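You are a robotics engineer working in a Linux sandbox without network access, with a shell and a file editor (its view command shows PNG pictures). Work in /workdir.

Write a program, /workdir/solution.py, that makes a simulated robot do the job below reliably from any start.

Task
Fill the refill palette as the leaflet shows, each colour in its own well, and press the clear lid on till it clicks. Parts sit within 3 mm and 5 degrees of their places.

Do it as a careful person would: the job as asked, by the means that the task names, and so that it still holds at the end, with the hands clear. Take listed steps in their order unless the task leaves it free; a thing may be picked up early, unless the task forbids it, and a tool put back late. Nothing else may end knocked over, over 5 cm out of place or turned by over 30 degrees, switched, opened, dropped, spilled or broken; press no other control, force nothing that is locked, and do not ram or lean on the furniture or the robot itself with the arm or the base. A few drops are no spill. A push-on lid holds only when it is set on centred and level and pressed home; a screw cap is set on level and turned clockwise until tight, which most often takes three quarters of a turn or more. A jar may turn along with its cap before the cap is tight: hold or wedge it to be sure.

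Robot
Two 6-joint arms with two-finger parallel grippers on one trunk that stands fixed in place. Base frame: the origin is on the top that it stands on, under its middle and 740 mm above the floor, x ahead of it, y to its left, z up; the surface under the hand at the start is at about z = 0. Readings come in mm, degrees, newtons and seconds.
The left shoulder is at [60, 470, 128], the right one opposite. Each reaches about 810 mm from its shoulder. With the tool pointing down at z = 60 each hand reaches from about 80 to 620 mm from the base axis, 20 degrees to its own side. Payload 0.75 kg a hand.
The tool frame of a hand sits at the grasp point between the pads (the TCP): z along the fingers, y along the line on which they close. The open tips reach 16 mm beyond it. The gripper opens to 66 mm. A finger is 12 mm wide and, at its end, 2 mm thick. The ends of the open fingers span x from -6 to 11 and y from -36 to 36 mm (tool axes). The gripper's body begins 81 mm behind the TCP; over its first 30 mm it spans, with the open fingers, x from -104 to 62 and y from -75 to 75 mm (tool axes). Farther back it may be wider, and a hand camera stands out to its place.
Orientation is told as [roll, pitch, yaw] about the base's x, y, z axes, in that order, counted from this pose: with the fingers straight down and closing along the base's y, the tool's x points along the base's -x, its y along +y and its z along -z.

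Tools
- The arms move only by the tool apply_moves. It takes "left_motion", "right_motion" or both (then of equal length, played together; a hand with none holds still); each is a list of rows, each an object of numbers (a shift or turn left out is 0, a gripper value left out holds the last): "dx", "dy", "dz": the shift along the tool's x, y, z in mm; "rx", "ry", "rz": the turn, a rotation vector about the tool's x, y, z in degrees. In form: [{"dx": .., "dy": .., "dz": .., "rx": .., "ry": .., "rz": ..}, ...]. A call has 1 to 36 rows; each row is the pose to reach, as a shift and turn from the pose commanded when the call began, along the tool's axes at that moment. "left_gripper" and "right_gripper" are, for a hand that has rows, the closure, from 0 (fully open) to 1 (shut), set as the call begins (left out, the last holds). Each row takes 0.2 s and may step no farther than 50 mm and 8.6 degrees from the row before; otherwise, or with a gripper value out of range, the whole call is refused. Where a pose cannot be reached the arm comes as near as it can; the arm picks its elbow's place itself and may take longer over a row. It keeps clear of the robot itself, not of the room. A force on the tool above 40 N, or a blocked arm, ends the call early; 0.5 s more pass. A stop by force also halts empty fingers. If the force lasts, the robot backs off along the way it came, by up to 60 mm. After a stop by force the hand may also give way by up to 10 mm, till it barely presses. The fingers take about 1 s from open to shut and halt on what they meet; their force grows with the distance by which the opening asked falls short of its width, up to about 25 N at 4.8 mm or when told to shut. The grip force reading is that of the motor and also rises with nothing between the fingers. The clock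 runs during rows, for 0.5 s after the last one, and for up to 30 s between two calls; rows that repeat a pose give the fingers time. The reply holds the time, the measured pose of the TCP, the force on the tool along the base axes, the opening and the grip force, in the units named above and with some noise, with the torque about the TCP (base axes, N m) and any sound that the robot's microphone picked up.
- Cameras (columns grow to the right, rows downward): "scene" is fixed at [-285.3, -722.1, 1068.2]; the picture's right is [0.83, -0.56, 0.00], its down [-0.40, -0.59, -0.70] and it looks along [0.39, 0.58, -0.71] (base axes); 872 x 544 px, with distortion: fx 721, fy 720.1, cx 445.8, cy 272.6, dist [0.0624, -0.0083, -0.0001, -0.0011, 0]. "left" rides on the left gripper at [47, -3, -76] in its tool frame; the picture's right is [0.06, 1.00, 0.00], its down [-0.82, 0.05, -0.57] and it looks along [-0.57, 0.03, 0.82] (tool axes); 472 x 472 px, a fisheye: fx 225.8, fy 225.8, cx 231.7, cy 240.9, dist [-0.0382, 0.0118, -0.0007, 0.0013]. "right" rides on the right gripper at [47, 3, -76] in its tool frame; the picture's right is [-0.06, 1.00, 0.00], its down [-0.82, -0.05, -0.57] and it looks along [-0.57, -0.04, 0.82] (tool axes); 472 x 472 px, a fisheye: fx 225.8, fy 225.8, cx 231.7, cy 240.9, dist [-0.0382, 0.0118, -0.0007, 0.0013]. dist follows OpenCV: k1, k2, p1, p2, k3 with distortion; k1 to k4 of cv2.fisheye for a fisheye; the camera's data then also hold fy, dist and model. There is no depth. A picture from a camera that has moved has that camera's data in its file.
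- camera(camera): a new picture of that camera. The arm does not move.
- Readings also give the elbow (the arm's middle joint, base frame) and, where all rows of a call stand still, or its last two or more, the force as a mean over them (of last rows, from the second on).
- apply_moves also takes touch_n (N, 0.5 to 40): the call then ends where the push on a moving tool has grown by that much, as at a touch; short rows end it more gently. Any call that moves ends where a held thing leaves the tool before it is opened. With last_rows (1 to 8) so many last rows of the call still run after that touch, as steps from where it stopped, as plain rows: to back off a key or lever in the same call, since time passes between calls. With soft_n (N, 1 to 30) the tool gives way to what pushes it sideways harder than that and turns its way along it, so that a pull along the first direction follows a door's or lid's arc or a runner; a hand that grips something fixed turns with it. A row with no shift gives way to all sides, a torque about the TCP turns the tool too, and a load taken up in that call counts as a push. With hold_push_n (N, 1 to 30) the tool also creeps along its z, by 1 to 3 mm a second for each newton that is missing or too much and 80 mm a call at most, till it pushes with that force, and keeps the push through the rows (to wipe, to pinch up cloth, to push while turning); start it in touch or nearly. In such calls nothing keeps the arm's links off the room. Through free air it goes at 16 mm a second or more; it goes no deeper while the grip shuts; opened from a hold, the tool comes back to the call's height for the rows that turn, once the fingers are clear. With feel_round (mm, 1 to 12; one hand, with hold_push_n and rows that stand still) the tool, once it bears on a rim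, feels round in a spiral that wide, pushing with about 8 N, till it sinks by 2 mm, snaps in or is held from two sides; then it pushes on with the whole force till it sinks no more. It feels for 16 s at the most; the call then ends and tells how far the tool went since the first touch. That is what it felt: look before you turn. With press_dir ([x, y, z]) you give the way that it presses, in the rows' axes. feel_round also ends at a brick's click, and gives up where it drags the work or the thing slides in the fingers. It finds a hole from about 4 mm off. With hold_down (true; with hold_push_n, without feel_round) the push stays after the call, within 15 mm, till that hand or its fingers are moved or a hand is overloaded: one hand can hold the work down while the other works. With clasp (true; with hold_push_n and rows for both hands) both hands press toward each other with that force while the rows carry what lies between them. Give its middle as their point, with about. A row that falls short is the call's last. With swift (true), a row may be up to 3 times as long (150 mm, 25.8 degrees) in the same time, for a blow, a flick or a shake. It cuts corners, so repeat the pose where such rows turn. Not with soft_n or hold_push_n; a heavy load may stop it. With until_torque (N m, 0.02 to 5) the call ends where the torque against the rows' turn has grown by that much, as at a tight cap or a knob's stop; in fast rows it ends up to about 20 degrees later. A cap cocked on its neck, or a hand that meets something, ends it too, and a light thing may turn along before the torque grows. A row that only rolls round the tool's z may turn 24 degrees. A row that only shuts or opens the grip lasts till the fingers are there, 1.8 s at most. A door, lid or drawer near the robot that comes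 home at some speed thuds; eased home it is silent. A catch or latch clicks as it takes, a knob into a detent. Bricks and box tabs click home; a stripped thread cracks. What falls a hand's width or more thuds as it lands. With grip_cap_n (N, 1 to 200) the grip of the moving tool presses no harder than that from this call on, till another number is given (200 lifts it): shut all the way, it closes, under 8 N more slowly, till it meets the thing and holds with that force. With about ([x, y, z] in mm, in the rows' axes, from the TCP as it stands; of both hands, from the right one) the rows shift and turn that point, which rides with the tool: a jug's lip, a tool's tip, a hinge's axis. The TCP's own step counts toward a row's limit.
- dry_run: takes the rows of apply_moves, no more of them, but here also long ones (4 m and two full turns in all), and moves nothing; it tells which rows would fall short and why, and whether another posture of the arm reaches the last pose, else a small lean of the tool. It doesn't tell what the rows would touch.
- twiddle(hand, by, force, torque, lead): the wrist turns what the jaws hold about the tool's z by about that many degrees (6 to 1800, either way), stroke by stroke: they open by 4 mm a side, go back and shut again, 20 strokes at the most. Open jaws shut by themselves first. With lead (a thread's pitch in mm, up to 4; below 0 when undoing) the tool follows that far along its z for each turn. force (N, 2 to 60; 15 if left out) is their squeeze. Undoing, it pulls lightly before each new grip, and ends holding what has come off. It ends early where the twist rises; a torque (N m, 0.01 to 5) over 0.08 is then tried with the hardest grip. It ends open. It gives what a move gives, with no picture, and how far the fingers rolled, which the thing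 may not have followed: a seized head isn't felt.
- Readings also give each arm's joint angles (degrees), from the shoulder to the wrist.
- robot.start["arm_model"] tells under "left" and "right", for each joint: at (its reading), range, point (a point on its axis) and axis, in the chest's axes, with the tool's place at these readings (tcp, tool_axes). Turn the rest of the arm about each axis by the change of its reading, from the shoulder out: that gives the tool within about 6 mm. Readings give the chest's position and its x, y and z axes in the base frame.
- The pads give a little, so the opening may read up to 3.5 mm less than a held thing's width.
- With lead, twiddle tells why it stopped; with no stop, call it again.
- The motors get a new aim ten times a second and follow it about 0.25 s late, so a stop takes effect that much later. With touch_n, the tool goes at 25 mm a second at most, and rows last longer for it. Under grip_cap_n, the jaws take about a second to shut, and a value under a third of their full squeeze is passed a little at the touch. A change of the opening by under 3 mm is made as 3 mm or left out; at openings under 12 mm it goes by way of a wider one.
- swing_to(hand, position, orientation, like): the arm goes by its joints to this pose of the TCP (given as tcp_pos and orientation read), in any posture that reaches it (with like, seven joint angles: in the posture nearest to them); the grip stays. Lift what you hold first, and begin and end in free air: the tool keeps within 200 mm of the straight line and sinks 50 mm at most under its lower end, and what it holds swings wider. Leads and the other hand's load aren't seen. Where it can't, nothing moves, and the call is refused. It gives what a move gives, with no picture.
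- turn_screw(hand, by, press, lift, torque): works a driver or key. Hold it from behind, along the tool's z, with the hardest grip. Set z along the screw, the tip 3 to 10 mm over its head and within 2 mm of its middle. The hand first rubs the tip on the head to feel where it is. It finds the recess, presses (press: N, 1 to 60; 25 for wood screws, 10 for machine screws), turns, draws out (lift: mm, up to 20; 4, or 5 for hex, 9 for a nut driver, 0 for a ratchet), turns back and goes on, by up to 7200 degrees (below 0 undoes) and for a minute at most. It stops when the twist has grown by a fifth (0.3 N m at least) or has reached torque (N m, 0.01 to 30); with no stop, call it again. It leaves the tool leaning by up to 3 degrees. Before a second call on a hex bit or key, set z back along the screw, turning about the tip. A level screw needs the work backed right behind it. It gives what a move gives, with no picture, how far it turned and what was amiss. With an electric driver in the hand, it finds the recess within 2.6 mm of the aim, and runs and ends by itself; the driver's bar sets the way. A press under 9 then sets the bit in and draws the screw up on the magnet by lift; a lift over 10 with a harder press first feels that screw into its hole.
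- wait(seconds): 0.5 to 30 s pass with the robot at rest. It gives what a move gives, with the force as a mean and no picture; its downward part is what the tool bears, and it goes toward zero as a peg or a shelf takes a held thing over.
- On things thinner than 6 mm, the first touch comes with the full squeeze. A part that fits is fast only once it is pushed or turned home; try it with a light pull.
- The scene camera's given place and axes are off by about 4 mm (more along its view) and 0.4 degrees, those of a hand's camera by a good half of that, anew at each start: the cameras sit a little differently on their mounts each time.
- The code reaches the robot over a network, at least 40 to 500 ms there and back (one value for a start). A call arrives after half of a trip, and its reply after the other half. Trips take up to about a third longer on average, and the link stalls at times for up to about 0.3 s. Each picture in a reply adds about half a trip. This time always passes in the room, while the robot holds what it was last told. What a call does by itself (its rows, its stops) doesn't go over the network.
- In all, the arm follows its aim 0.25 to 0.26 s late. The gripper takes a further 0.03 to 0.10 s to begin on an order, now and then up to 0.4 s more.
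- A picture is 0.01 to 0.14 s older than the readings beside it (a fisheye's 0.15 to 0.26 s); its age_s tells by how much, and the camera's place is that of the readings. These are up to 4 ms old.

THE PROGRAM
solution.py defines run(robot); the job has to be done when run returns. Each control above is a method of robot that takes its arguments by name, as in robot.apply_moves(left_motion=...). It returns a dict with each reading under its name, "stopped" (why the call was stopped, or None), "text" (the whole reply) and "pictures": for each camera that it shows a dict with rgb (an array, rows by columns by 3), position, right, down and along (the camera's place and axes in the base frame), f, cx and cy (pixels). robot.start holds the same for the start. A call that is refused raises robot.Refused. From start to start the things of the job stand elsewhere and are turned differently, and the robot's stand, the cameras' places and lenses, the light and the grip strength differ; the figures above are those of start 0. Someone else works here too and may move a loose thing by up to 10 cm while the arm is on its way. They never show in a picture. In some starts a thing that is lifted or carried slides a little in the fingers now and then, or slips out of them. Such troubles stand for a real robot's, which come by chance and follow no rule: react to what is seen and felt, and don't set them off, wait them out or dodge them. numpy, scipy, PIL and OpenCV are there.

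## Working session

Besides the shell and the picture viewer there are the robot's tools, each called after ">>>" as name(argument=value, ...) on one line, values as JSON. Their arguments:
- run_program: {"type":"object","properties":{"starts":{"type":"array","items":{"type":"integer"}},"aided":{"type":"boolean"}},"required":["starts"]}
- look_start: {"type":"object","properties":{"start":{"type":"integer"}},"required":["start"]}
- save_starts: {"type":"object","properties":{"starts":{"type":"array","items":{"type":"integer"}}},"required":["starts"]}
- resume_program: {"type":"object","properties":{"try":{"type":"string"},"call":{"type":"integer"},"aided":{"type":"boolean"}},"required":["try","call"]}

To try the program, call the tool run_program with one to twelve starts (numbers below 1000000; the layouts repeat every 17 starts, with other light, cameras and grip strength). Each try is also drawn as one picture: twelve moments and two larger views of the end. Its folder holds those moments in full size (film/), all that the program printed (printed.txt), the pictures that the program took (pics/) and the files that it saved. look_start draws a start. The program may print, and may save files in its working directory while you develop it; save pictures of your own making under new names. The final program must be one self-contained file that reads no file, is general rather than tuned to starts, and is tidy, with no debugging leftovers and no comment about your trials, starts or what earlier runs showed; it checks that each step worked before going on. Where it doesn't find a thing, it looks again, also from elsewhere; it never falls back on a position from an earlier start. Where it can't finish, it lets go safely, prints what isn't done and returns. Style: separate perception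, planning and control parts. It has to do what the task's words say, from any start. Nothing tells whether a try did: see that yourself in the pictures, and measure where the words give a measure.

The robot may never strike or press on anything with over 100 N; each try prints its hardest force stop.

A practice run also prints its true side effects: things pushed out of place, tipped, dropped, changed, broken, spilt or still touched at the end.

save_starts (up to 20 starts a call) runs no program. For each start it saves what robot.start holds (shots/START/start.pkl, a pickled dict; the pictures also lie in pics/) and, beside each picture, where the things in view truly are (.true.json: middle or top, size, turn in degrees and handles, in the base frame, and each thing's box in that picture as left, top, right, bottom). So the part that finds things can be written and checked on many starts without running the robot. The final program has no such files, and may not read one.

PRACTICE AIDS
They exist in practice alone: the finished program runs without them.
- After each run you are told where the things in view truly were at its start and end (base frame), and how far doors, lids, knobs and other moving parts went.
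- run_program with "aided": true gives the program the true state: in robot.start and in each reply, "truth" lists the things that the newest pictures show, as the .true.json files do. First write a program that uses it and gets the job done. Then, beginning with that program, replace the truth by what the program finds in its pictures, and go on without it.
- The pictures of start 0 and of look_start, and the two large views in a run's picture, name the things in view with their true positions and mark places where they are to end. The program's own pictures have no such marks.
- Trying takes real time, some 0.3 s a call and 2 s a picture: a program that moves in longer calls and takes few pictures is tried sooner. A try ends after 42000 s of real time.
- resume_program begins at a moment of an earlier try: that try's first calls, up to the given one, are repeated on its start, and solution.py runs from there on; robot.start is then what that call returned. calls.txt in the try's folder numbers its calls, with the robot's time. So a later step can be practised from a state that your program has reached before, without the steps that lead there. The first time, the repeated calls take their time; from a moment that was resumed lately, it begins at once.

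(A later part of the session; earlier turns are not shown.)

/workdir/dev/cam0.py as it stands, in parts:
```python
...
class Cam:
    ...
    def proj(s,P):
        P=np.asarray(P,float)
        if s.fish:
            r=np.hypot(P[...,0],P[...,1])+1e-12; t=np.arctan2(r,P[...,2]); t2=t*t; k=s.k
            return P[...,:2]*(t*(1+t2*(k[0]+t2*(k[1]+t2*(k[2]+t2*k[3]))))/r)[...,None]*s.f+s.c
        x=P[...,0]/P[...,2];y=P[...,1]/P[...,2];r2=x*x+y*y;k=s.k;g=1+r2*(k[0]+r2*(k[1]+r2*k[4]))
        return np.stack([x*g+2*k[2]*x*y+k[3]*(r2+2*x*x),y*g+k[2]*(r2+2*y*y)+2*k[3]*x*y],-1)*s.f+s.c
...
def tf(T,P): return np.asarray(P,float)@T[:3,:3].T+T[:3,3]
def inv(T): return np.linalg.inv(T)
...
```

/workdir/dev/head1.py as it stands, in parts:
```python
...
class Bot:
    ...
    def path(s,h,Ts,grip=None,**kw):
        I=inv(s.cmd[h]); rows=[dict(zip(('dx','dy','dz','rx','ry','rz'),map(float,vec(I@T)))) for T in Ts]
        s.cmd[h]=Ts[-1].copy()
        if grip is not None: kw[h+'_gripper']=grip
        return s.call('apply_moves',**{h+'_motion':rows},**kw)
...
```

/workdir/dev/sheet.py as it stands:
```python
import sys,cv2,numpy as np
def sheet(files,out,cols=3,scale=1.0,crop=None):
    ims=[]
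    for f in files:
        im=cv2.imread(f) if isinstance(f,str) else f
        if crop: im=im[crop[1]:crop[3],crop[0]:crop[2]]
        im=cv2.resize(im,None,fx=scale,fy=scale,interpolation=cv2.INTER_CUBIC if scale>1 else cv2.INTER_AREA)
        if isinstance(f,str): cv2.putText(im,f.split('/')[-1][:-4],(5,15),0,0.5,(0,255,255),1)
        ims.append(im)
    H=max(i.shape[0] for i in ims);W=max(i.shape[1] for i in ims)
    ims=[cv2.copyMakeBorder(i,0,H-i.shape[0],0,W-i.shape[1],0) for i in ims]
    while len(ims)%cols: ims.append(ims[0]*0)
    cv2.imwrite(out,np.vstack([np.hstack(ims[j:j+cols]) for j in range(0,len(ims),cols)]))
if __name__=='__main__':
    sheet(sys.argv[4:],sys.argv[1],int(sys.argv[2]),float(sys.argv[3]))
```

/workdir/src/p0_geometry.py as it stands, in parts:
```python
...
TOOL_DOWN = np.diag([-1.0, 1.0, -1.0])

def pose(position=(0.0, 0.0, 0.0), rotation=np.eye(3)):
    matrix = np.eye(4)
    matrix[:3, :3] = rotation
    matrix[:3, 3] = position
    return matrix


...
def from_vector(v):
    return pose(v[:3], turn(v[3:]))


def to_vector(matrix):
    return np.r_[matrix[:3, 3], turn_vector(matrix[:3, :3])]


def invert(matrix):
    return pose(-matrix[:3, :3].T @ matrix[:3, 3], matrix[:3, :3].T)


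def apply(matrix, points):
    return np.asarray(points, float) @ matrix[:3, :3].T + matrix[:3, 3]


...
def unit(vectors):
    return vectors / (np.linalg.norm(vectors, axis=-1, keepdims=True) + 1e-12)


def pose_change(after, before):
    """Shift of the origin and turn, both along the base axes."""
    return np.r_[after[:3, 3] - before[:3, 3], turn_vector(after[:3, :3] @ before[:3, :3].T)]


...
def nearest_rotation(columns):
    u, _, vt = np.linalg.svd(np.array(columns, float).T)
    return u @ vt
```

View /workdir/tmp/a.png

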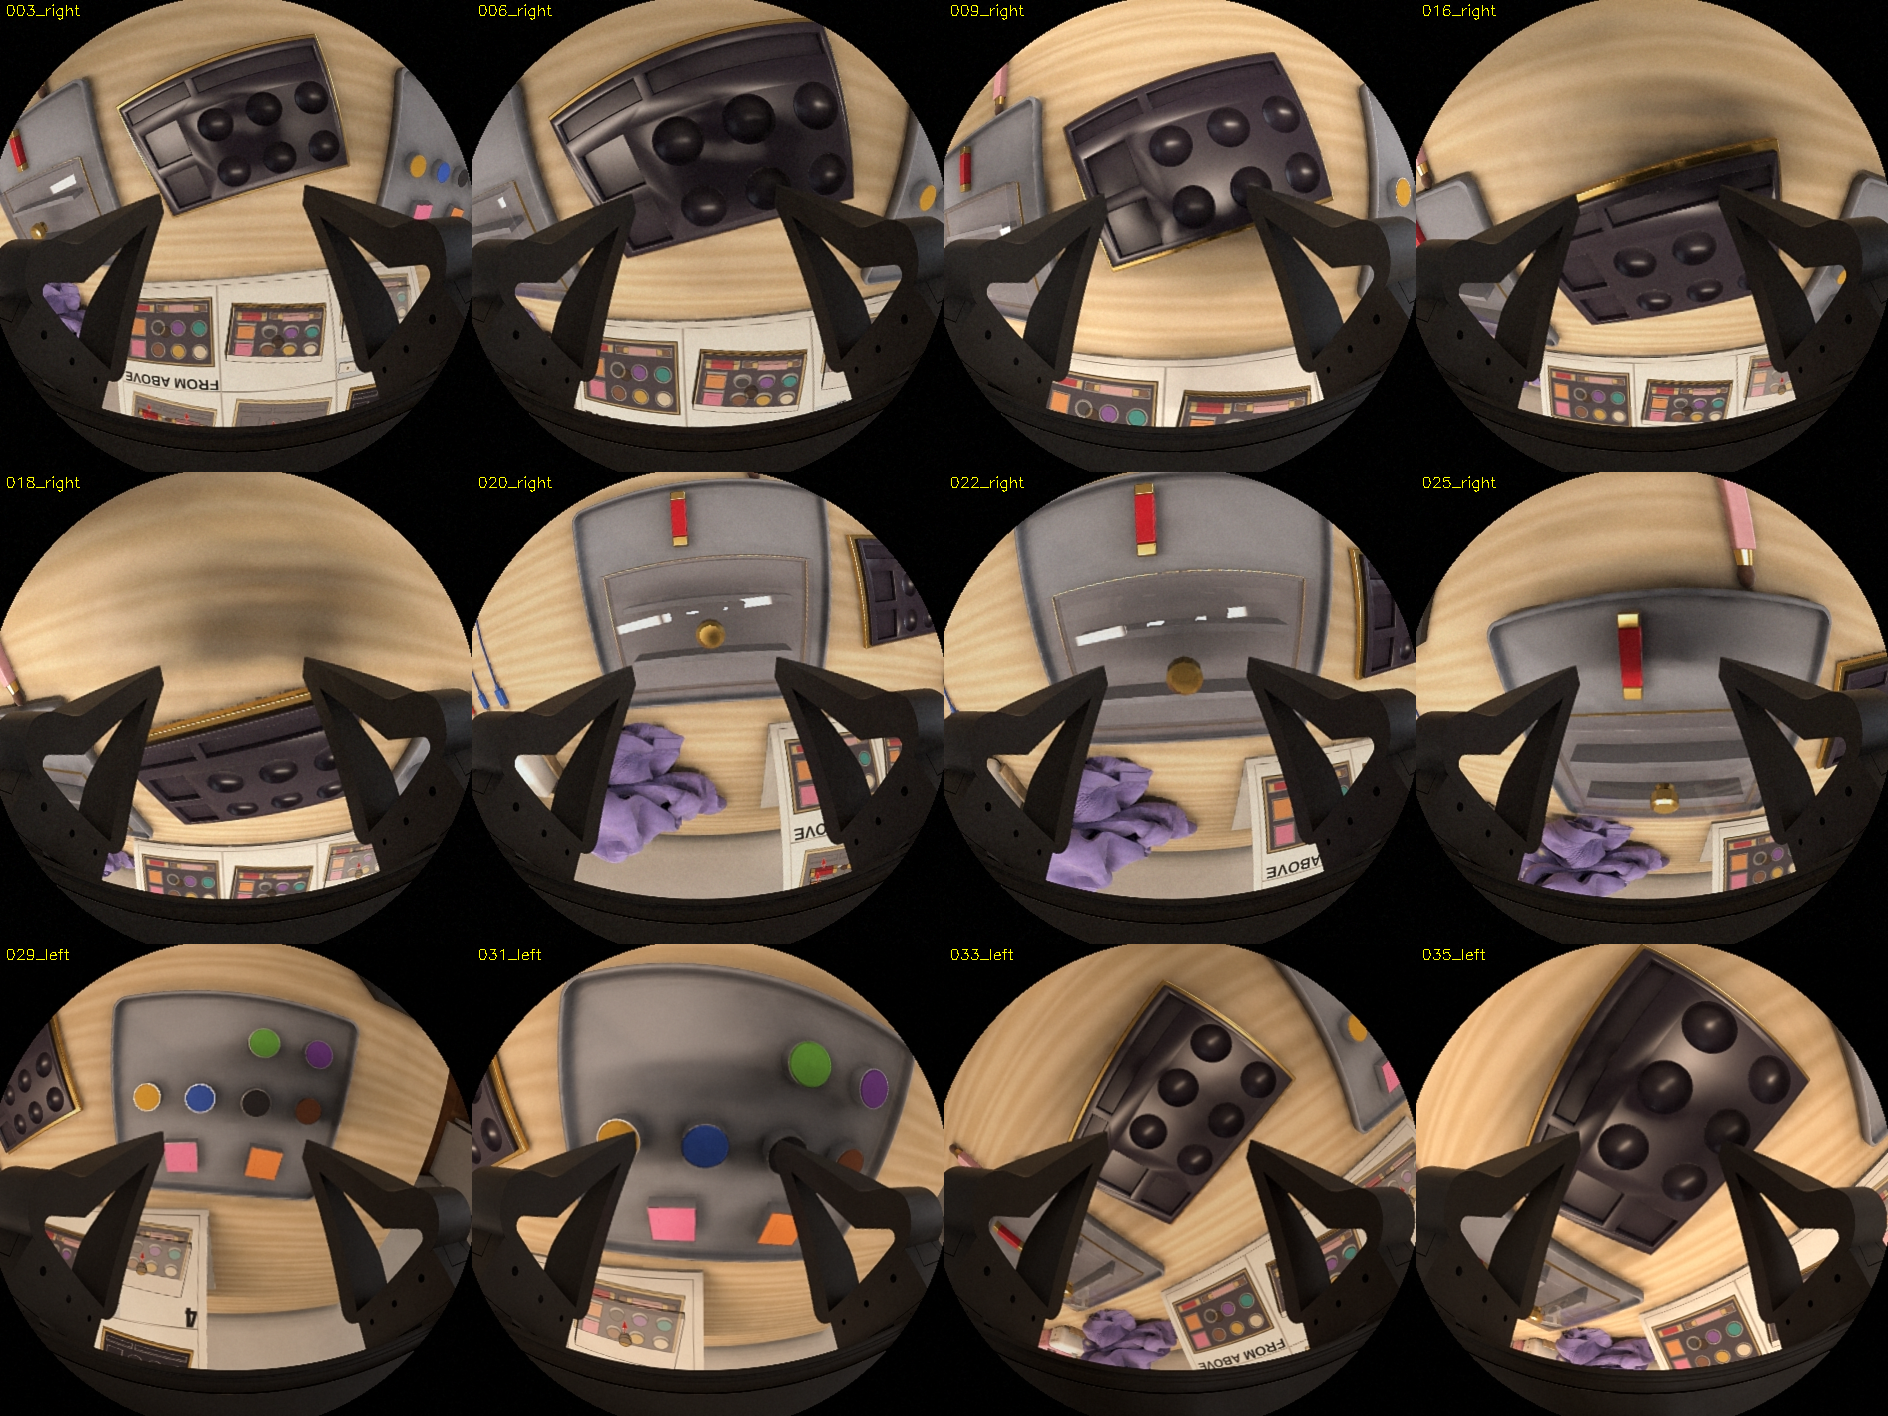

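View /workdir/tmp/b.png

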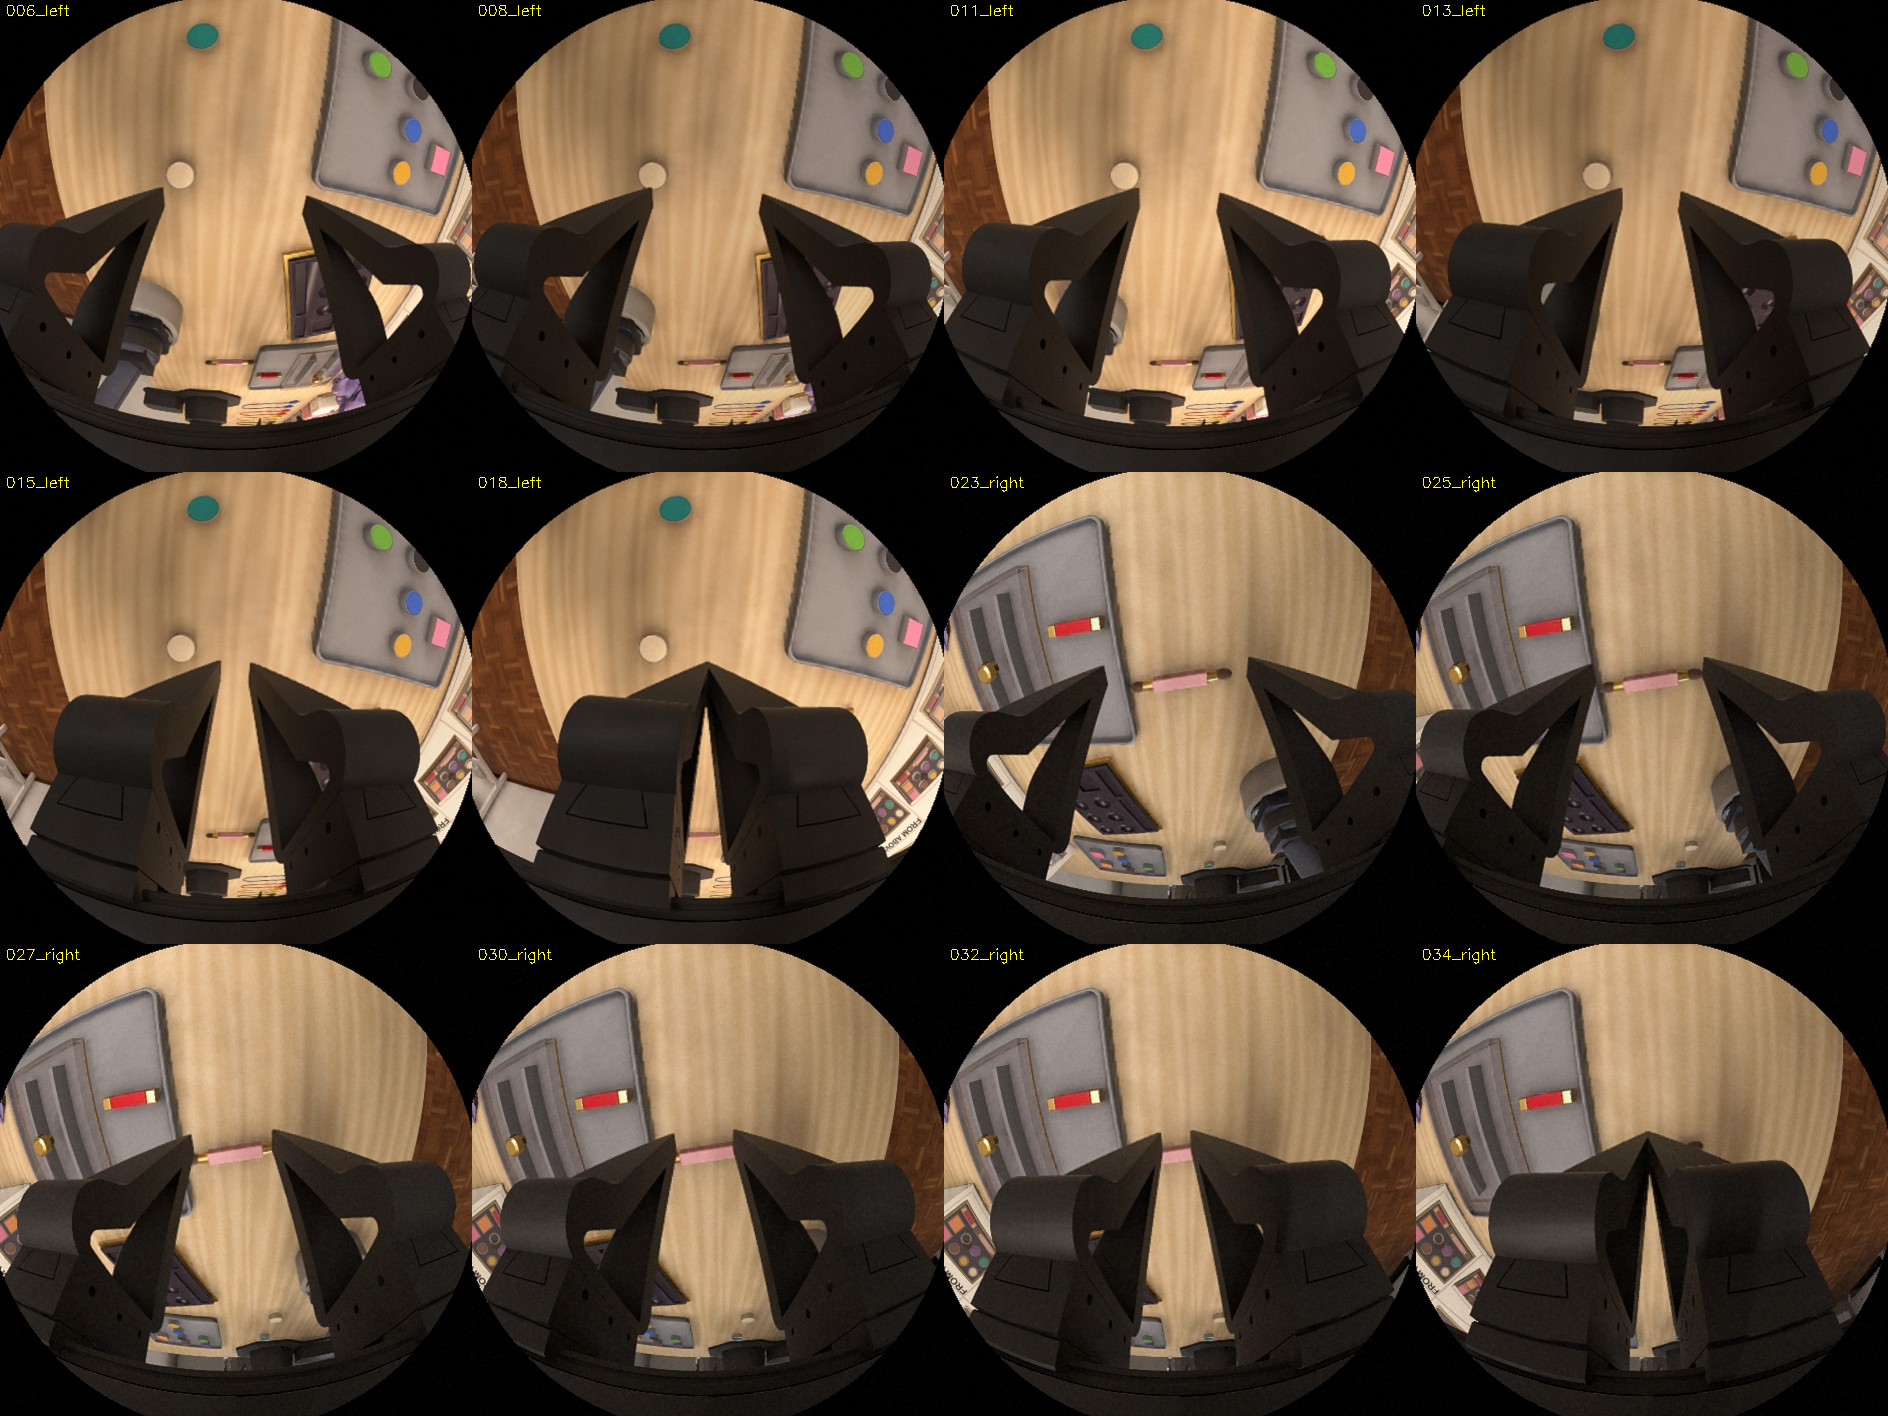

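```bash
cd /workdir && python3 - <<'E'
import cv2,sys,numpy as np
sys.path.insert(0,'dev')
from sheet import sheet
a=cv2.imread('runs/003_start1/pics/031_left.png');b=cv2.imread('runs/004_start1/pics/006_left.png');c=cv2.imread('runs/003_start1/pics/025_right.png');d=cv2.imread('runs/003_start1/pics/022_right.png');e=cv2.imread('runs/003_start1/pics/029_left.png')
def z(im,x,y,s=40): return cv2.resize(im[max(0,y-s):y+s,x-s:x+s],(400,400),interpolation=cv2.INTER_NEAREST)
sheet([z(a,233,202),z(a,200,278),z(a,338,120),z(b,180,175),z(c,214,185,50),z(c,250,326,30),z(d,240,204,30),z(c,322,70,60),z(e,256,160,25),z(e,200,154,25),z(d,120,135,40),z(d,345,115,40)],'tmp/a.png',4,1)
E
```

```text
(no output)
```

View /workdir/tmp/a.png

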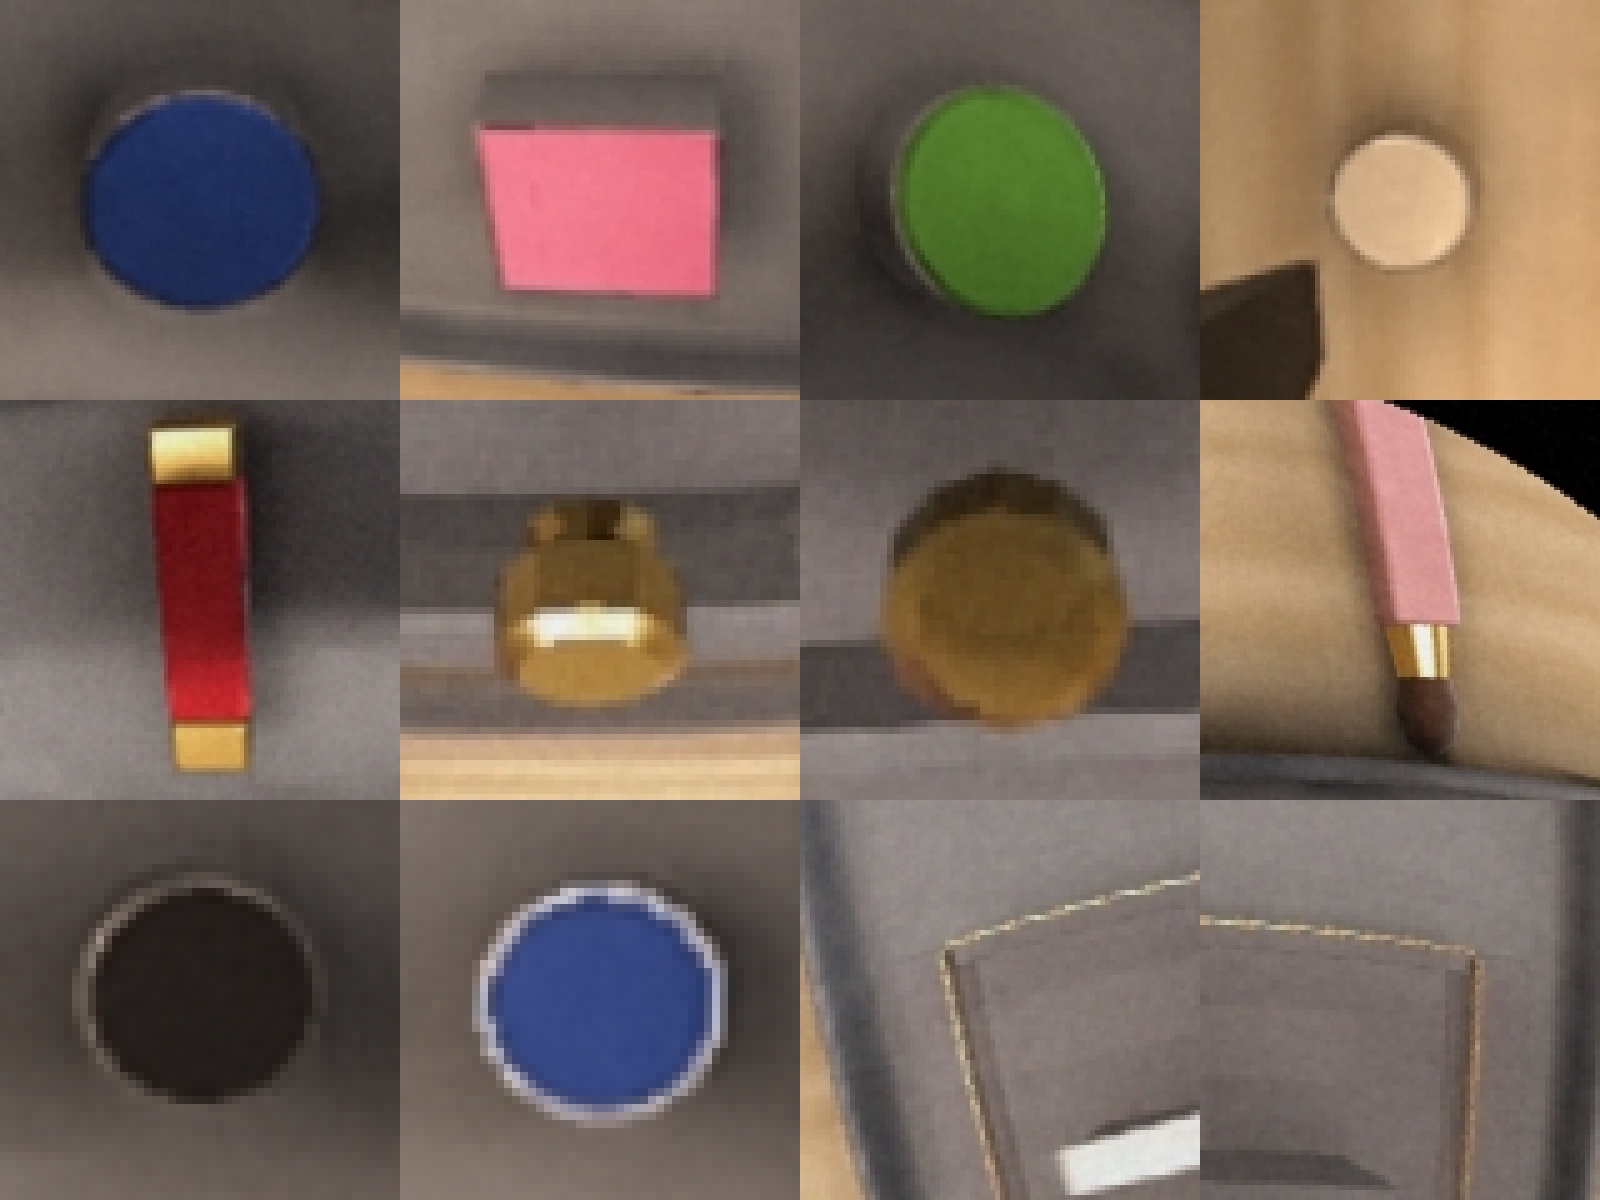

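```bash
cd /workdir && df -h . | tail -1 && python3 - <<'E'
import json,numpy as np,pickle,sys
sys.path.insert(0,'dev')
from cam0 import *
for s in range(17):
    T={}
    for c in ('scene','left','right'):
        for t in json.load(open(f'shots/{s}/pics/000_{c}.true.json'))['things']: T[t['name']]=t
    g=lambda k:[ (int(t['centre'][0]),int(t['centre'][1]),int(t['yaw'])) for n,t in T.items() if k in n][:1]
    st=pickle.load(open(f'shots/{s}/start.pkl','rb'))
    W=[]
    for c in ('scene','left','right'):
        cam=Cam(st['pictures'][c]);X,Y=np.meshgrid(np.arange(70,170,5),np.arange(-60,420,5));P=tf(inv(cam.T),np.stack([X,Y,0*X],-1).reshape(-1,3));uv=cam.proj(P).round().astype(int)
        ok=(P[:,2]>0.55*np.linalg.norm(P,axis=1))&(uv>=0).all(1)&(uv[:,0]<cam.rgb.shape[1])&(uv[:,1]<cam.rgb.shape[0]);v=cam.rgb[uv[ok,1],uv[ok,0]];v=v[v.max(1)>90]
        W.append(np.median(v,0).astype(int).tolist() if len(v)>50 else None)
    print(s,'pal',*g('refill palette'),'leaf',*g('leaflet'),'lid',*g('clear'),'br',*g('brush'),'gl',*g('gloss'),'cr',*g('cream'),'te',*g('teal'),*W)
E
```

```text
/dev/vda        252G  1.6G   80G   2% /
0 pal (299, -2, -6) leaf (515, 60, -90) lid (314, -208, -89) br (93, -104, 38) gl (214, -268, -84) cr (134, 176, 171) te (117, 225, 18) [148, 126, 93] [171, 147, 109] None
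1 pal (252, 33, -76) leaf (520, 62, -88) lid (310, -210, -90) br (121, -162, 6) gl (208, -226, -3) cr (66, 191, 16) te (83, 315, -10) [180, 147, 107] [193, 151, 106] [169, 139, 102]
2 pal (256, 63, -152) leaf (514, 115, -89) lid (310, -210, -90) br (102, -70, -16) gl (215, -149, -82) cr (141, 303, -16) te (71, 199, 121) [168, 137, 97] None [189, 165, 121]
3 pal (301, 34, 78) leaf lid (315, -236, -88) br (89, -180, -115) gl (138, -270, 167) cr (134, 180, 66) te (98, 256, -58) [216, 165, 114] [115, 106, 82] None
4 pal (246, 44, -72) leaf lid (316, -210, -89) br (92, -181, -97) gl (215, -270, -84) cr (62, 234, 43) te (144, 201, -66) [207, 173, 141] [189, 157, 124] None
5 pal (303, 16, 10) leaf (517, 69, -89) lid (310, -210, -90) br (97, -115, -58) gl (121, -207, 62) cr (83, 243, 66) te (98, 176, -96) [179, 154, 122] [189, 157, 123] [206, 172, 132]
6 pal (294, 65, -93) leaf lid (310, -218, -87) br (117, -79, 30) gl (190, -265, 97) cr (69, 333, -91) te (145, 240, 171) [205, 167, 130] [201, 180, 145] None
7 pal (252, 48, -109) leaf (512, 76, -89) lid (310, -210, -90) br (208, -168, -90) gl (82, -193, -166) cr (111, 329, -127) te (138, 224, 41) [165, 143, 108] [170, 135, 96] [183, 153, 114]
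8 pal (287, 23, -87) leaf (515, 60, -90) lid (315, -220, -88) br (102, -183, 116) gl (182, -66, -83) cr (99, 304, 121) te (87, 203, 135) [189, 165, 130] None [228, 201, 161]
9 pal (322, 46, -94) leaf (515, 60, -90) lid (310, -210, -90) br (102, -152, 143) gl (208, -268, -85) cr (106, 183, -63) te (133, 270, 167) [252, 207, 160] [189, 167, 132] [201, 169, 133]
10 pal (246, 46, -33) leaf lid (320, -203, -89) br (65, -97, -55) gl (218, -262, -84) cr (80, 254, -121) te (86, 205, 96) [169, 140, 107] None None
11 pal (279, 51, 78) leaf lid (310, -210, -90) br (105, -86, 79) gl (110, -204, 104) cr (63, 256, -71) te (107, 145, 14) [185, 156, 122] None None
12 pal (260, 46, 83) leaf (514, 66, -90) lid (310, -210, -90) br (116, -128, 176) gl (108, -193, -107) cr (123, 187, 125) te (62, 213, 130) [182, 155, 113] [191, 157, 114] [181, 147, 103]
13 pal (242, 88, 174) leaf (517, 121, -90) lid (310, -160, -90) br (221, -141, 94) gl (122, -107, -93) cr (231, 260, 105) te (122, 305, -87) [172, 153, 120] [175, 147, 104] [225, 184, 131]
14 pal (292, 27, -92) leaf (515, 60, -90) lid (318, -209, -88) br (214, -226, -104) gl (67, -115, -94) cr (84, 281, -135) te (131, 229, 124) [182, 150, 112] [151, 129, 98] [182, 153, 113]
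15 pal (248, 39, -78) leaf lid (314, -216, -90) br (66, -214, 44) gl (212, -275, -85) cr (80, 260, 146) te (63, 164, -152) [224, 189, 147] None None
16 pal (278, 50, -96) leaf (511, 46, -90) lid (310, -210, -90) br (208, -168, -90) gl (94, -76, -96) cr (66, 234, -24) te (141, 176, -32) [161, 135, 96] [165, 141, 101] [180, 151, 105]
```

```bash
cd /workdir && sed -i 's/^from scipy.ndimage import map_coordinates\n//' src/p0_geometry.py && sed -i '/scipy.ndimage/d' src/p0_geometry.py && cat > src/p1_shapes.py <<'E'
# ======================================================================================
# Shapes of the things. A thing's frame lies in the middle of its underside, x along its length.
# ======================================================================================


@dataclass(frozen=True)
class Shape:
    half: tuple        # half length and half width
    height: float
    face: tuple        # half length and half width of the coloured top
    face_depth: float  # how far the colour reaches down the sides
    period: float      # turn after which it looks the same; 0 if it is round


@dataclass(frozen=True)
class Well:
    shape: Shape
    x: float
    y: float


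ROUND_PAN = Shape((13.0, 13.0), 13.0, (12.0, 12.0), 1.0, 0.0)
SQUARE_PAN = Shape((16.0, 16.0), 13.0, (15.0, 15.0), 1.0, 90.0)
BRUSH = Shape((48.0, 6.0), 12.0, (24.0, 6.0), 12.0, 180.0)
GLOSS = Shape((27.0, 6.0), 12.0, (18.0, 6.0), 12.0, 180.0)

PALETTE_HALF = (90.0, 63.0)
INSERT_HALF = (84.75, 57.7)
LEDGE_HEIGHT = 6.0
PALETTE_HEIGHT = 14.0
WELL_DEPTH = 6.0
WELL_PLAY = 1.2
WELLS = ([Well(ROUND_PAN, x, y) for y in (36.0, -7.0) for x in (-65.0, -25.0, 15.0)]
         + [Well(SQUARE_PAN, 59.0, 36.0), Well(SQUARE_PAN, 59.0, -7.0),
            Well(BRUSH, -31.0, -44.0), Well(GLOSS, 52.0, -44.0)])

FULL_OPENING = 66.0
FINGERTIP = np.array([3.0, 0.0, 17.4])
# Seen from the hand's camera, with y counted outward from the finger's inner face.
FINGER_SILHOUETTE = np.array([[14.04, 13.48, -10.0], [8.35, 2.38, 17.37], [7.5, 0.0, 17.37],
                              [-1.25, 0.0, 17.37], [-14.9, 3.78, -20.0]])
FINGER_COVER = np.array([[10.5, -1.0, 18.5], [-3.0, -1.0, 18.5], [-26.0, 3.0, -45.0], [-26.0, 3.0, -70.0],
                         [20.0, 70.0, -70.0], [26.0, 70.0, -45.0], [26.0, 40.0, -20.0], [16.0, 13.0, -10.0]])

BRIGHTER = np.full(3, 1 / 3)
REDDER = np.array([1.0, 0.0, 0.0])
BLUER = np.array([0.0, 0.0, 1.0])


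@dataclass
class Edges:
    """Points on edges that run anticlockwise round a face, and the colour change to the outside."""
    points: np.ndarray
    tangents: np.ndarray
    cues: np.ndarray

    def __add__(self, other):
        return Edges(np.vstack([self.points, other.points]), np.vstack([self.tangents, other.tangents]),
                     np.vstack([self.cues, other.cues]))

    def only(self, keep):
        return Edges(self.points[keep], self.tangents[keep], self.cues[keep])

    def facing(self, eye):
        """How far the eye is outside each edge."""
        return np.sum((eye - self.points) * np.cross(self.tangents, (0.0, 0.0, 1.0)), axis=1)

    def dropped(self, eye, depth):
        """The silhouette of a block: where a side is in view, its lower edge bounds it."""
        points = self.points.copy()
        points[self.facing(eye) > 0, 2] -= depth
        return Edges(points, self.tangents, self.cues)


def line_edges(first, last, cue, spacing, margin):
    length = np.linalg.norm(last - first)
    along = np.linspace(margin, length - margin, max(2, int((length - 2 * margin) / spacing) + 1))
    tangents = np.tile((last - first) / length, (len(along), 1))
    return Edges(first + tangents * along[:, None], tangents, np.tile(cue, (len(along), 1)))


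def box_edges(centre, half, cue, spacing, margin):
    corners = np.array(centre) + np.array([[-1, -1, 0], [1, -1, 0], [1, 1, 0], [-1, 1, 0]]) * (*half, 0.0)
    sides = [line_edges(corners[i - 1], corners[i], cue, spacing, margin) for i in range(4)]
    return sum(sides[1:], sides[0])


def circle_edges(centre, radius, cue, count):
    angles = (np.arange(count) + 0.5) * 2 * np.pi / count
    outward = np.stack([np.cos(angles), np.sin(angles), np.zeros(count)], axis=1)
    return Edges(np.array(centre) + radius * outward, np.cross((0.0, 0.0, 1.0), outward), np.tile(cue, (count, 1)))


def insert_edges(eye):
    edges = box_edges((0.0, 0.0, PALETTE_HEIGHT), INSERT_HALF, REDDER, 4.0, 4.0)
    return edges.dropped(eye, PALETTE_HEIGHT - LEDGE_HEIGHT)


def well_edges(eye, well):
    centre = (well.x, well.y, PALETTE_HEIGHT)
    if well.shape is ROUND_PAN:
        return circle_edges(centre, well.shape.half[0] + WELL_PLAY, BRIGHTER, 24)
    edges = box_edges(centre, np.add(well.shape.half, WELL_PLAY), BRIGHTER, 5.0, 3.0)
    return edges.only(edges.facing(eye) < 0)


def palette_edges(eye, wells):
    base = box_edges((0.0, 0.0, LEDGE_HEIGHT), PALETTE_HALF, BLUER, 4.0, 4.0)
    hidden_width = -base.facing(eye) * (PALETTE_HEIGHT - LEDGE_HEIGHT) / max(eye[2] - PALETTE_HEIGHT, 1.0)
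    base = base.only(hidden_width < PALETTE_HALF[0] - INSERT_HALF[0] - 1.5).dropped(eye, LEDGE_HEIGHT)
    return sum((well_edges(eye, well) for well in wells), insert_edges(eye) + base)


def face_edges(eye, shape, cue):
    centre = (0.0, 0.0, shape.height)
    if shape.period == 0:
        return circle_edges(centre, shape.face[0], cue, 48).dropped(eye, shape.face_depth)
    return box_edges(centre, shape.face, cue, 1.5, 1.5).dropped(eye, shape.face_depth)


def finger_edges(opening):
    corners = FINGER_SILHOUETTE + (0.0, opening / 2, 0.0)
    lines = []
    for first, last, spacing, margin in ((0, 1, 1.9, 4.5), (2, 3, 0.85, 1.3), (3, 4, 2.1, 6.0)):
        lines.append(line_edges(corners[first], corners[last], BRIGHTER, spacing, margin))
        lines.append(line_edges(corners[last] * (1, -1, 1), corners[first] * (1, -1, 1), BRIGHTER, spacing, margin))
    return sum(lines[1:], lines[0])
E
cat > src/p2_views.py <<'E'
# ======================================================================================
# Perception: pictures and the fitting of edges
# ======================================================================================

FISHEYE_FIELD = 1.02                    # radius of the lit circle over the focal length
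WOOD_TINT = np.array([0.17, 0.28])      # log(red / green) and log(green / blue) of the table, roughly
BARE_TABLE = ((30.0, 400.0), (-450.0, 450.0))


class Lens:
    def __init__(self, picture):
        self.focal = np.array([picture["f"], picture["fy"]])
        self.centre = np.array([picture["cx"], picture["cy"]])
        self.k = np.array(picture["dist"])
        self.fisheye = picture["model"] == "fisheye"
        self.size = picture["rgb"].shape[:2]

    def project(self, points):
        k = self.k
        if self.fisheye:
            radius = np.hypot(points[..., 0], points[..., 1]) + 1e-12
            angle = np.arctan2(radius, points[..., 2])
            a2 = angle * angle
            scale = angle * (1 + a2 * (k[0] + a2 * (k[1] + a2 * (k[2] + a2 * k[3])))) / radius
            return points[..., :2] * scale[..., None] * self.focal + self.centre
        depth = np.maximum(points[..., 2], 1e-3)
        x, y = np.clip(points[..., 0] / depth, -1.2, 1.2), np.clip(points[..., 1] / depth, -1.2, 1.2)
        r2 = x * x + y * y
        scale = 1 + r2 * (k[0] + r2 * (k[1] + r2 * k[4]))
        return np.stack([x * scale + 2 * k[2] * x * y + k[3] * (r2 + 2 * x * x),
                         y * scale + k[2] * (r2 + 2 * y * y) + 2 * k[3] * x * y], axis=-1) * self.focal + self.centre

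    def free_pixels(self, mount=None, opening=0.0):
        """Pixels that show the room, not the lens's rim or the hand that carries the camera."""
        free = np.zeros(self.size, np.uint8)
        free[2:-2, 2:-2] = 1
        if self.fisheye:
            rows, columns = np.indices(self.size)
            radius = np.hypot(columns - self.centre[0], rows - self.centre[1])
            free[(radius > FISHEYE_FIELD * self.focal[0]) | (rows > self.centre[1] + 0.7 * self.focal[1])] = 0
        if mount is not None:
            corners = FINGER_COVER + (0.0, opening / 2, 0.0)
            rim = np.linspace(corners, np.roll(corners, -1, axis=0), 8, axis=1).reshape(-1, 3)
            for side in (-1, 1):
                pixels = self.project(apply(invert(mount), rim * (1, side, 1)))
                cv2.fillPoly(free, [np.round(pixels).astype(np.int32)], 0)
        return free


def told_place(picture):
    return pose(picture["position"], nearest_rotation([picture["right"], picture["down"], picture["along"]]))


def grid(x_range, y_range, z, step):
    x, y = np.meshgrid(np.arange(*x_range, step), np.arange(*y_range, step))
    return np.stack([x, y, np.full_like(x, z)], axis=-1)


def look_up(image, pixels, interpolation=cv2.INTER_LINEAR):
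    flat = pixels.reshape(len(pixels), -1, 2).astype(np.float32)
    return cv2.remap(image, flat, None, interpolation).reshape(pixels.shape[:-1] + image.shape[2:])


def tint_of(colours):
    logs = np.log(np.maximum(colours, 1e-3))
    return logs[..., :2] - logs[..., 1:]


class View:
    """A picture with the camera's place. Its colours are scaled so that the table is (1, 1, 1)."""

    def __init__(self, picture, place, mount=None, opening=0.0):
        self.lens = Lens(picture)
        self.place = place
        self.eye = place[:3, 3]
        self.free = self.lens.free_pixels(mount, opening)
        self.image = cv2.GaussianBlur(picture["rgb"].astype(np.float32), (0, 0), 0.6)
        self.image /= self._table_colour()

    def _table_colour(self):
        colours, seen = self.colours(grid(*BARE_TABLE, 0.0, 4.0))
        colours = colours[seen & (colours.max(axis=-1) < 250)]
        if len(colours) < 100:
            colours = self.image[self.free > 0][::20]
        colours = colours[colours.mean(axis=1) >= 0.6 * np.percentile(colours.mean(axis=1), 90)]
        tints, tint = tint_of(colours), WOOD_TINT
        for width in (0.12, 0.08, 0.05, 0.04):
            weights = np.exp(-0.5 * np.sum((tints - tint) ** 2, axis=1) / width ** 2) + 1e-9
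            tint = weights @ tints / weights.sum()
        level = np.percentile(colours[weights >= 0.3 * weights.max(), 1], 70)
        return max(level, 1.0) * np.exp([tint[0], 0.0, -tint[1]]).astype(np.float32)

    def project(self, points):
        return self.lens.project(apply(invert(self.place), points))

    def shows(self, pixels):
        return look_up(self.free, pixels, cv2.INTER_NEAREST) > 0

    def colours(self, points):
        pixels = self.project(points)
        return look_up(self.image, pixels), self.shows(pixels)


@dataclass
class Fit:
    pose: np.ndarray
    support: float      # share of the edge points in view that lie on an edge of the picture
    count: int          # number of those that do
    doubt: np.ndarray   # standard deviation of the shifts and turns along the thing's own axes


def find_edges(view, placed, edges, reach, least, thin):
    """Search across each edge point. Gives the pixels found, the directions, and which are in view and found."""
    pixels = view.project(apply(placed, edges.points))
    along = unit(view.project(apply(placed, edges.points + 0.1 * edges.tangents)) - pixels)
    across = np.stack([-along[:, 1], along[:, 0]], axis=1)
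    step, gap = 0.25, (6 if thin else 2)
    offsets = np.arange(-reach - (gap + 1) * step, reach + (gap + 1.5) * step, step)
    line = pixels[:, None] + across[:, None] * offsets[None, :, None]
    profiles = sum(look_up(view.image, line + side * along[:, None]) for side in (-1, 0, 1)) / 3
    signal = np.einsum("nsc,nc->ns", profiles, edges.cues)
    inner, outer, offsets = signal[:, :-2 * gap], signal[:, 2 * gap:], offsets[gap:-gap]
    response = signal[:, gap:-gap] - np.maximum(inner, outer) if thin else outer - inner
    peak = np.argmax(response * (1 - 0.4 * (offsets / reach) ** 2), axis=1).clip(1, len(offsets) - 2)
    rows = np.arange(len(peak))
    for _ in range(3):
        uphill = np.argmax([response[rows, peak + i] for i in (-1, 0, 1)], axis=0) - 1
        peak = (peak + uphill).clip(1, len(offsets) - 2)
    before, top, after = (response[rows, peak + i] for i in (-1, 0, 1))
    offset = offsets[peak] + step * np.clip(0.5 * (before - after) / np.minimum(before - 2 * top + after, -1e-9), -1, 1)
    found = pixels + across * offset[:, None]
    in_view = view.shows(pixels)
    return found, across, in_view, in_view & view.shows(found) & (top > least) & (np.abs(offset) < reach)


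def fit_edges(view, edges_for, guess, spread, reaches, least=0.012, thin=False, expected=None):
    """Move a thing from the guessed pose till its edges lie on those of the picture.

    edges_for gives the edges as seen from an eye in the thing's frame; spread is the standard deviation
    of its pose about the expected one; thin edges are lines rather than borders between two colours.
    """
    expected = guess if expected is None else expected
    state, weight = to_vector(invert(expected) @ guess), 1 / np.asarray(spread, float) ** 2
    for reach in reaches:
        placed = expected @ from_vector(state)
        edges = edges_for(apply(invert(placed), view.eye))
        found, across, in_view, good = find_edges(view, placed, edges, reach, least, thin)

        def misses(v):
            return np.sum((view.project(apply(expected @ from_vector(v), edges.points)) - found) * across, axis=1)[good]

        tolerance = max(0.4, reach / 4)
        slope = np.stack([misses(state + d) - misses(state) for d in 0.01 * np.eye(6)], axis=1) / 0.01
        for _ in range(6):
            miss = misses(state)
            trust = 1 / (1 + (miss / tolerance) ** 2) / (2 * tolerance) ** 2
            information = slope.T @ (slope * trust[:, None]) + np.diag(weight)
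            state = state - np.linalg.solve(information, slope.T @ (trust * miss) + weight * state)
    count = int(np.sum(np.abs(misses(state)) < 0.7))
    doubt = np.sqrt(np.diag(np.linalg.inv(information)))
    return Fit(expected @ from_vector(state), count / max(int(in_view.sum()), 1), count, doubt)


def find_mount(picture, told_mount, opening):
    """The camera's true place on the hand, from the fingers in its picture; None if they don't show well."""
    view = View(picture, told_place(picture))
    at_camera = pose(told_mount[:3, 3])
    edges = finger_edges(opening)
    edges.points -= told_mount[:3, 3]
    guess = view.place @ invert(told_mount) @ at_camera
    fit = fit_edges(view, lambda eye: edges, guess, (2.5, 2.5, 3.0, 0.4, 0.4, 0.4), (14, 10, 6, 3, 2, 2), least=0.04)
    return at_camera @ invert(fit.pose) @ view.place if fit.support > 0.7 else None
E
cat > dev/lib.py <<'E'
"""Loads the program's parts (without the job) for offline work."""
import glob,pickle,json,sys,os
import numpy as np, cv2
np.set_printoptions(precision=2,suppress=True,linewidth=200)
ROOT='/workdir/'
for f in sorted(glob.glob(ROOT+'src/p*.py')): exec(compile(open(f).read(),f,'exec'))
from sheet import sheet
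def tool_read(rep,h): return pose(rep[h+'_tcp_pos'],Rotation.from_euler('xyz',rep[h+'_orientation'],degrees=True).as_matrix()@TOOL_DOWN)
def show(view,g=0.7,k=200): return (np.clip(view.image*np.array([1.18,1,.76])*k/255*0.8,0,1)**g*255).astype(np.uint8)[...,::-1].copy()
def dots(im,px,col=(0,255,0),z=1,o=(0,0),r=1):
    for a in px:
        if np.all(np.abs(a)<5000): cv2.circle(im,tuple(int(x) for x in ((a-o+.5)*z-.5)*16),int(16*r),col,-1,cv2.LINE_AA,4)
def shots(s): return pickle.load(open(f'{ROOT}shots/{s}/start.pkl','rb'))
def truths(s):
    T={}
    for c in ('scene','left','right'):
        for t in json.load(open(f'{ROOT}shots/{s}/pics/000_{c}.true.json'))['things']: T[t['name']]=t
    return T
E
cat > dev/u1.py <<'E'
from lib import *
ims=[]
for s in range(17):
    st=shots(s)
    for h in ('left','right'):
        p=st['pictures'][h];m0=invert(tool_read(st,h))@told_place(p)
        m=find_mount(p,m0,st[h+'_opening'])
        if s<8: print(s,h,None if m is None else pose_change(m,m0))
        elif m is None: print(s,h,None)
L=pickle.load(open('../runs/004_start1/log.pkl','rb'))
for i,(n,kw,r) in enumerate(L[:30]):
    if n=='camera':
        h=kw['camera'];p=r['pictures'][h];m0=invert(tool_read(last,h))@told_place(p);o=last[h+'_opening']
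        m=find_mount(p,m0,o);print(h,o,None if m is None else pose_change(m,m0))
        v=View(p,told_place(p),m if m is not None else m0,o);im=show(v);im[v.free==0,2]+=40;ims.append(im)
    else: last=r
sheet([ims[i] for i in (0,2,3,4,6,9)],'../tmp/a.png',3,1)
E
cd dev && python3 u1.py
```

```text
0 left [ 1.33 -0.04  1.37  0.14  0.08 -0.28]
0 right [ 3.6   0.04 -4.58  0.07  0.16  0.09]
1 left [-0.1  -1.21 -1.82 -0.14 -0.04 -0.08]
1 right [-2.03 -0.62 -0.63 -0.11 -0.03  0.11]
2 left [ 0.29 -1.46 -1.55  0.02 -0.07  0.01]
2 right [-0.41  0.62 -2.03  0.06 -0.03 -0.03]
3 left [-1.32  2.36  2.59 -0.13 -0.03  0.03]
3 right [ 0.98  2.08 -1.61 -0.02  0.02 -0.02]
4 left [-2.87 -0.43  1.    0.03 -0.1  -0.07]
4 right [-1.11  1.52  2.39  0.03 -0.03  0.02]
5 left [-0.88  1.2   4.25 -0.13  0.03 -0.13]
5 right [-0.11  0.38  2.02  0.03 -0.04 -0.09]
6 left [ 5.14 -2.19 -4.51 -0.09  0.1   0.06]
6 right [-0.61 -1.17 -1.19 -0.   -0.02  0.06]
7 left [-1.33  0.6   5.65 -0.02 -0.01 -0.24]
7 right [ 1.29 -1.05 -4.34  0.1  -0.05  0.07]
left 66.0 [-0.83 -1.53 -1.67 -0.09 -0.09 -0.03]
left 49.9 [-1.   -1.55 -1.58 -0.13 -0.05 -0.04]
left 35.9 [-0.99 -1.66 -1.65 -0.18 -0.09  0.02]
left 26.0 [-0.75 -1.66 -2.18 -0.07 -0.05 -0.03]
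left 13.0 [-0.82 -1.6  -1.99 -0.09 -0.03  0.04]
left 0.0 None
right 66.0 [-2.1  -0.34 -0.69 -0.1  -0.04  0.08]
right 49.9 [-1.99  0.08 -1.    0.07 -0.    0.06]
right 35.9 [-2.06 -0.01 -0.74 -0.05 -0.02  0.15]
right 26.0 [-1.97 -0.13 -0.66 -0.15 -0.02  0.17]
right 13.0 [-1.66 -0.26 -1.01 -0.15  0.02  0.2 ]
right 0.0 None
```

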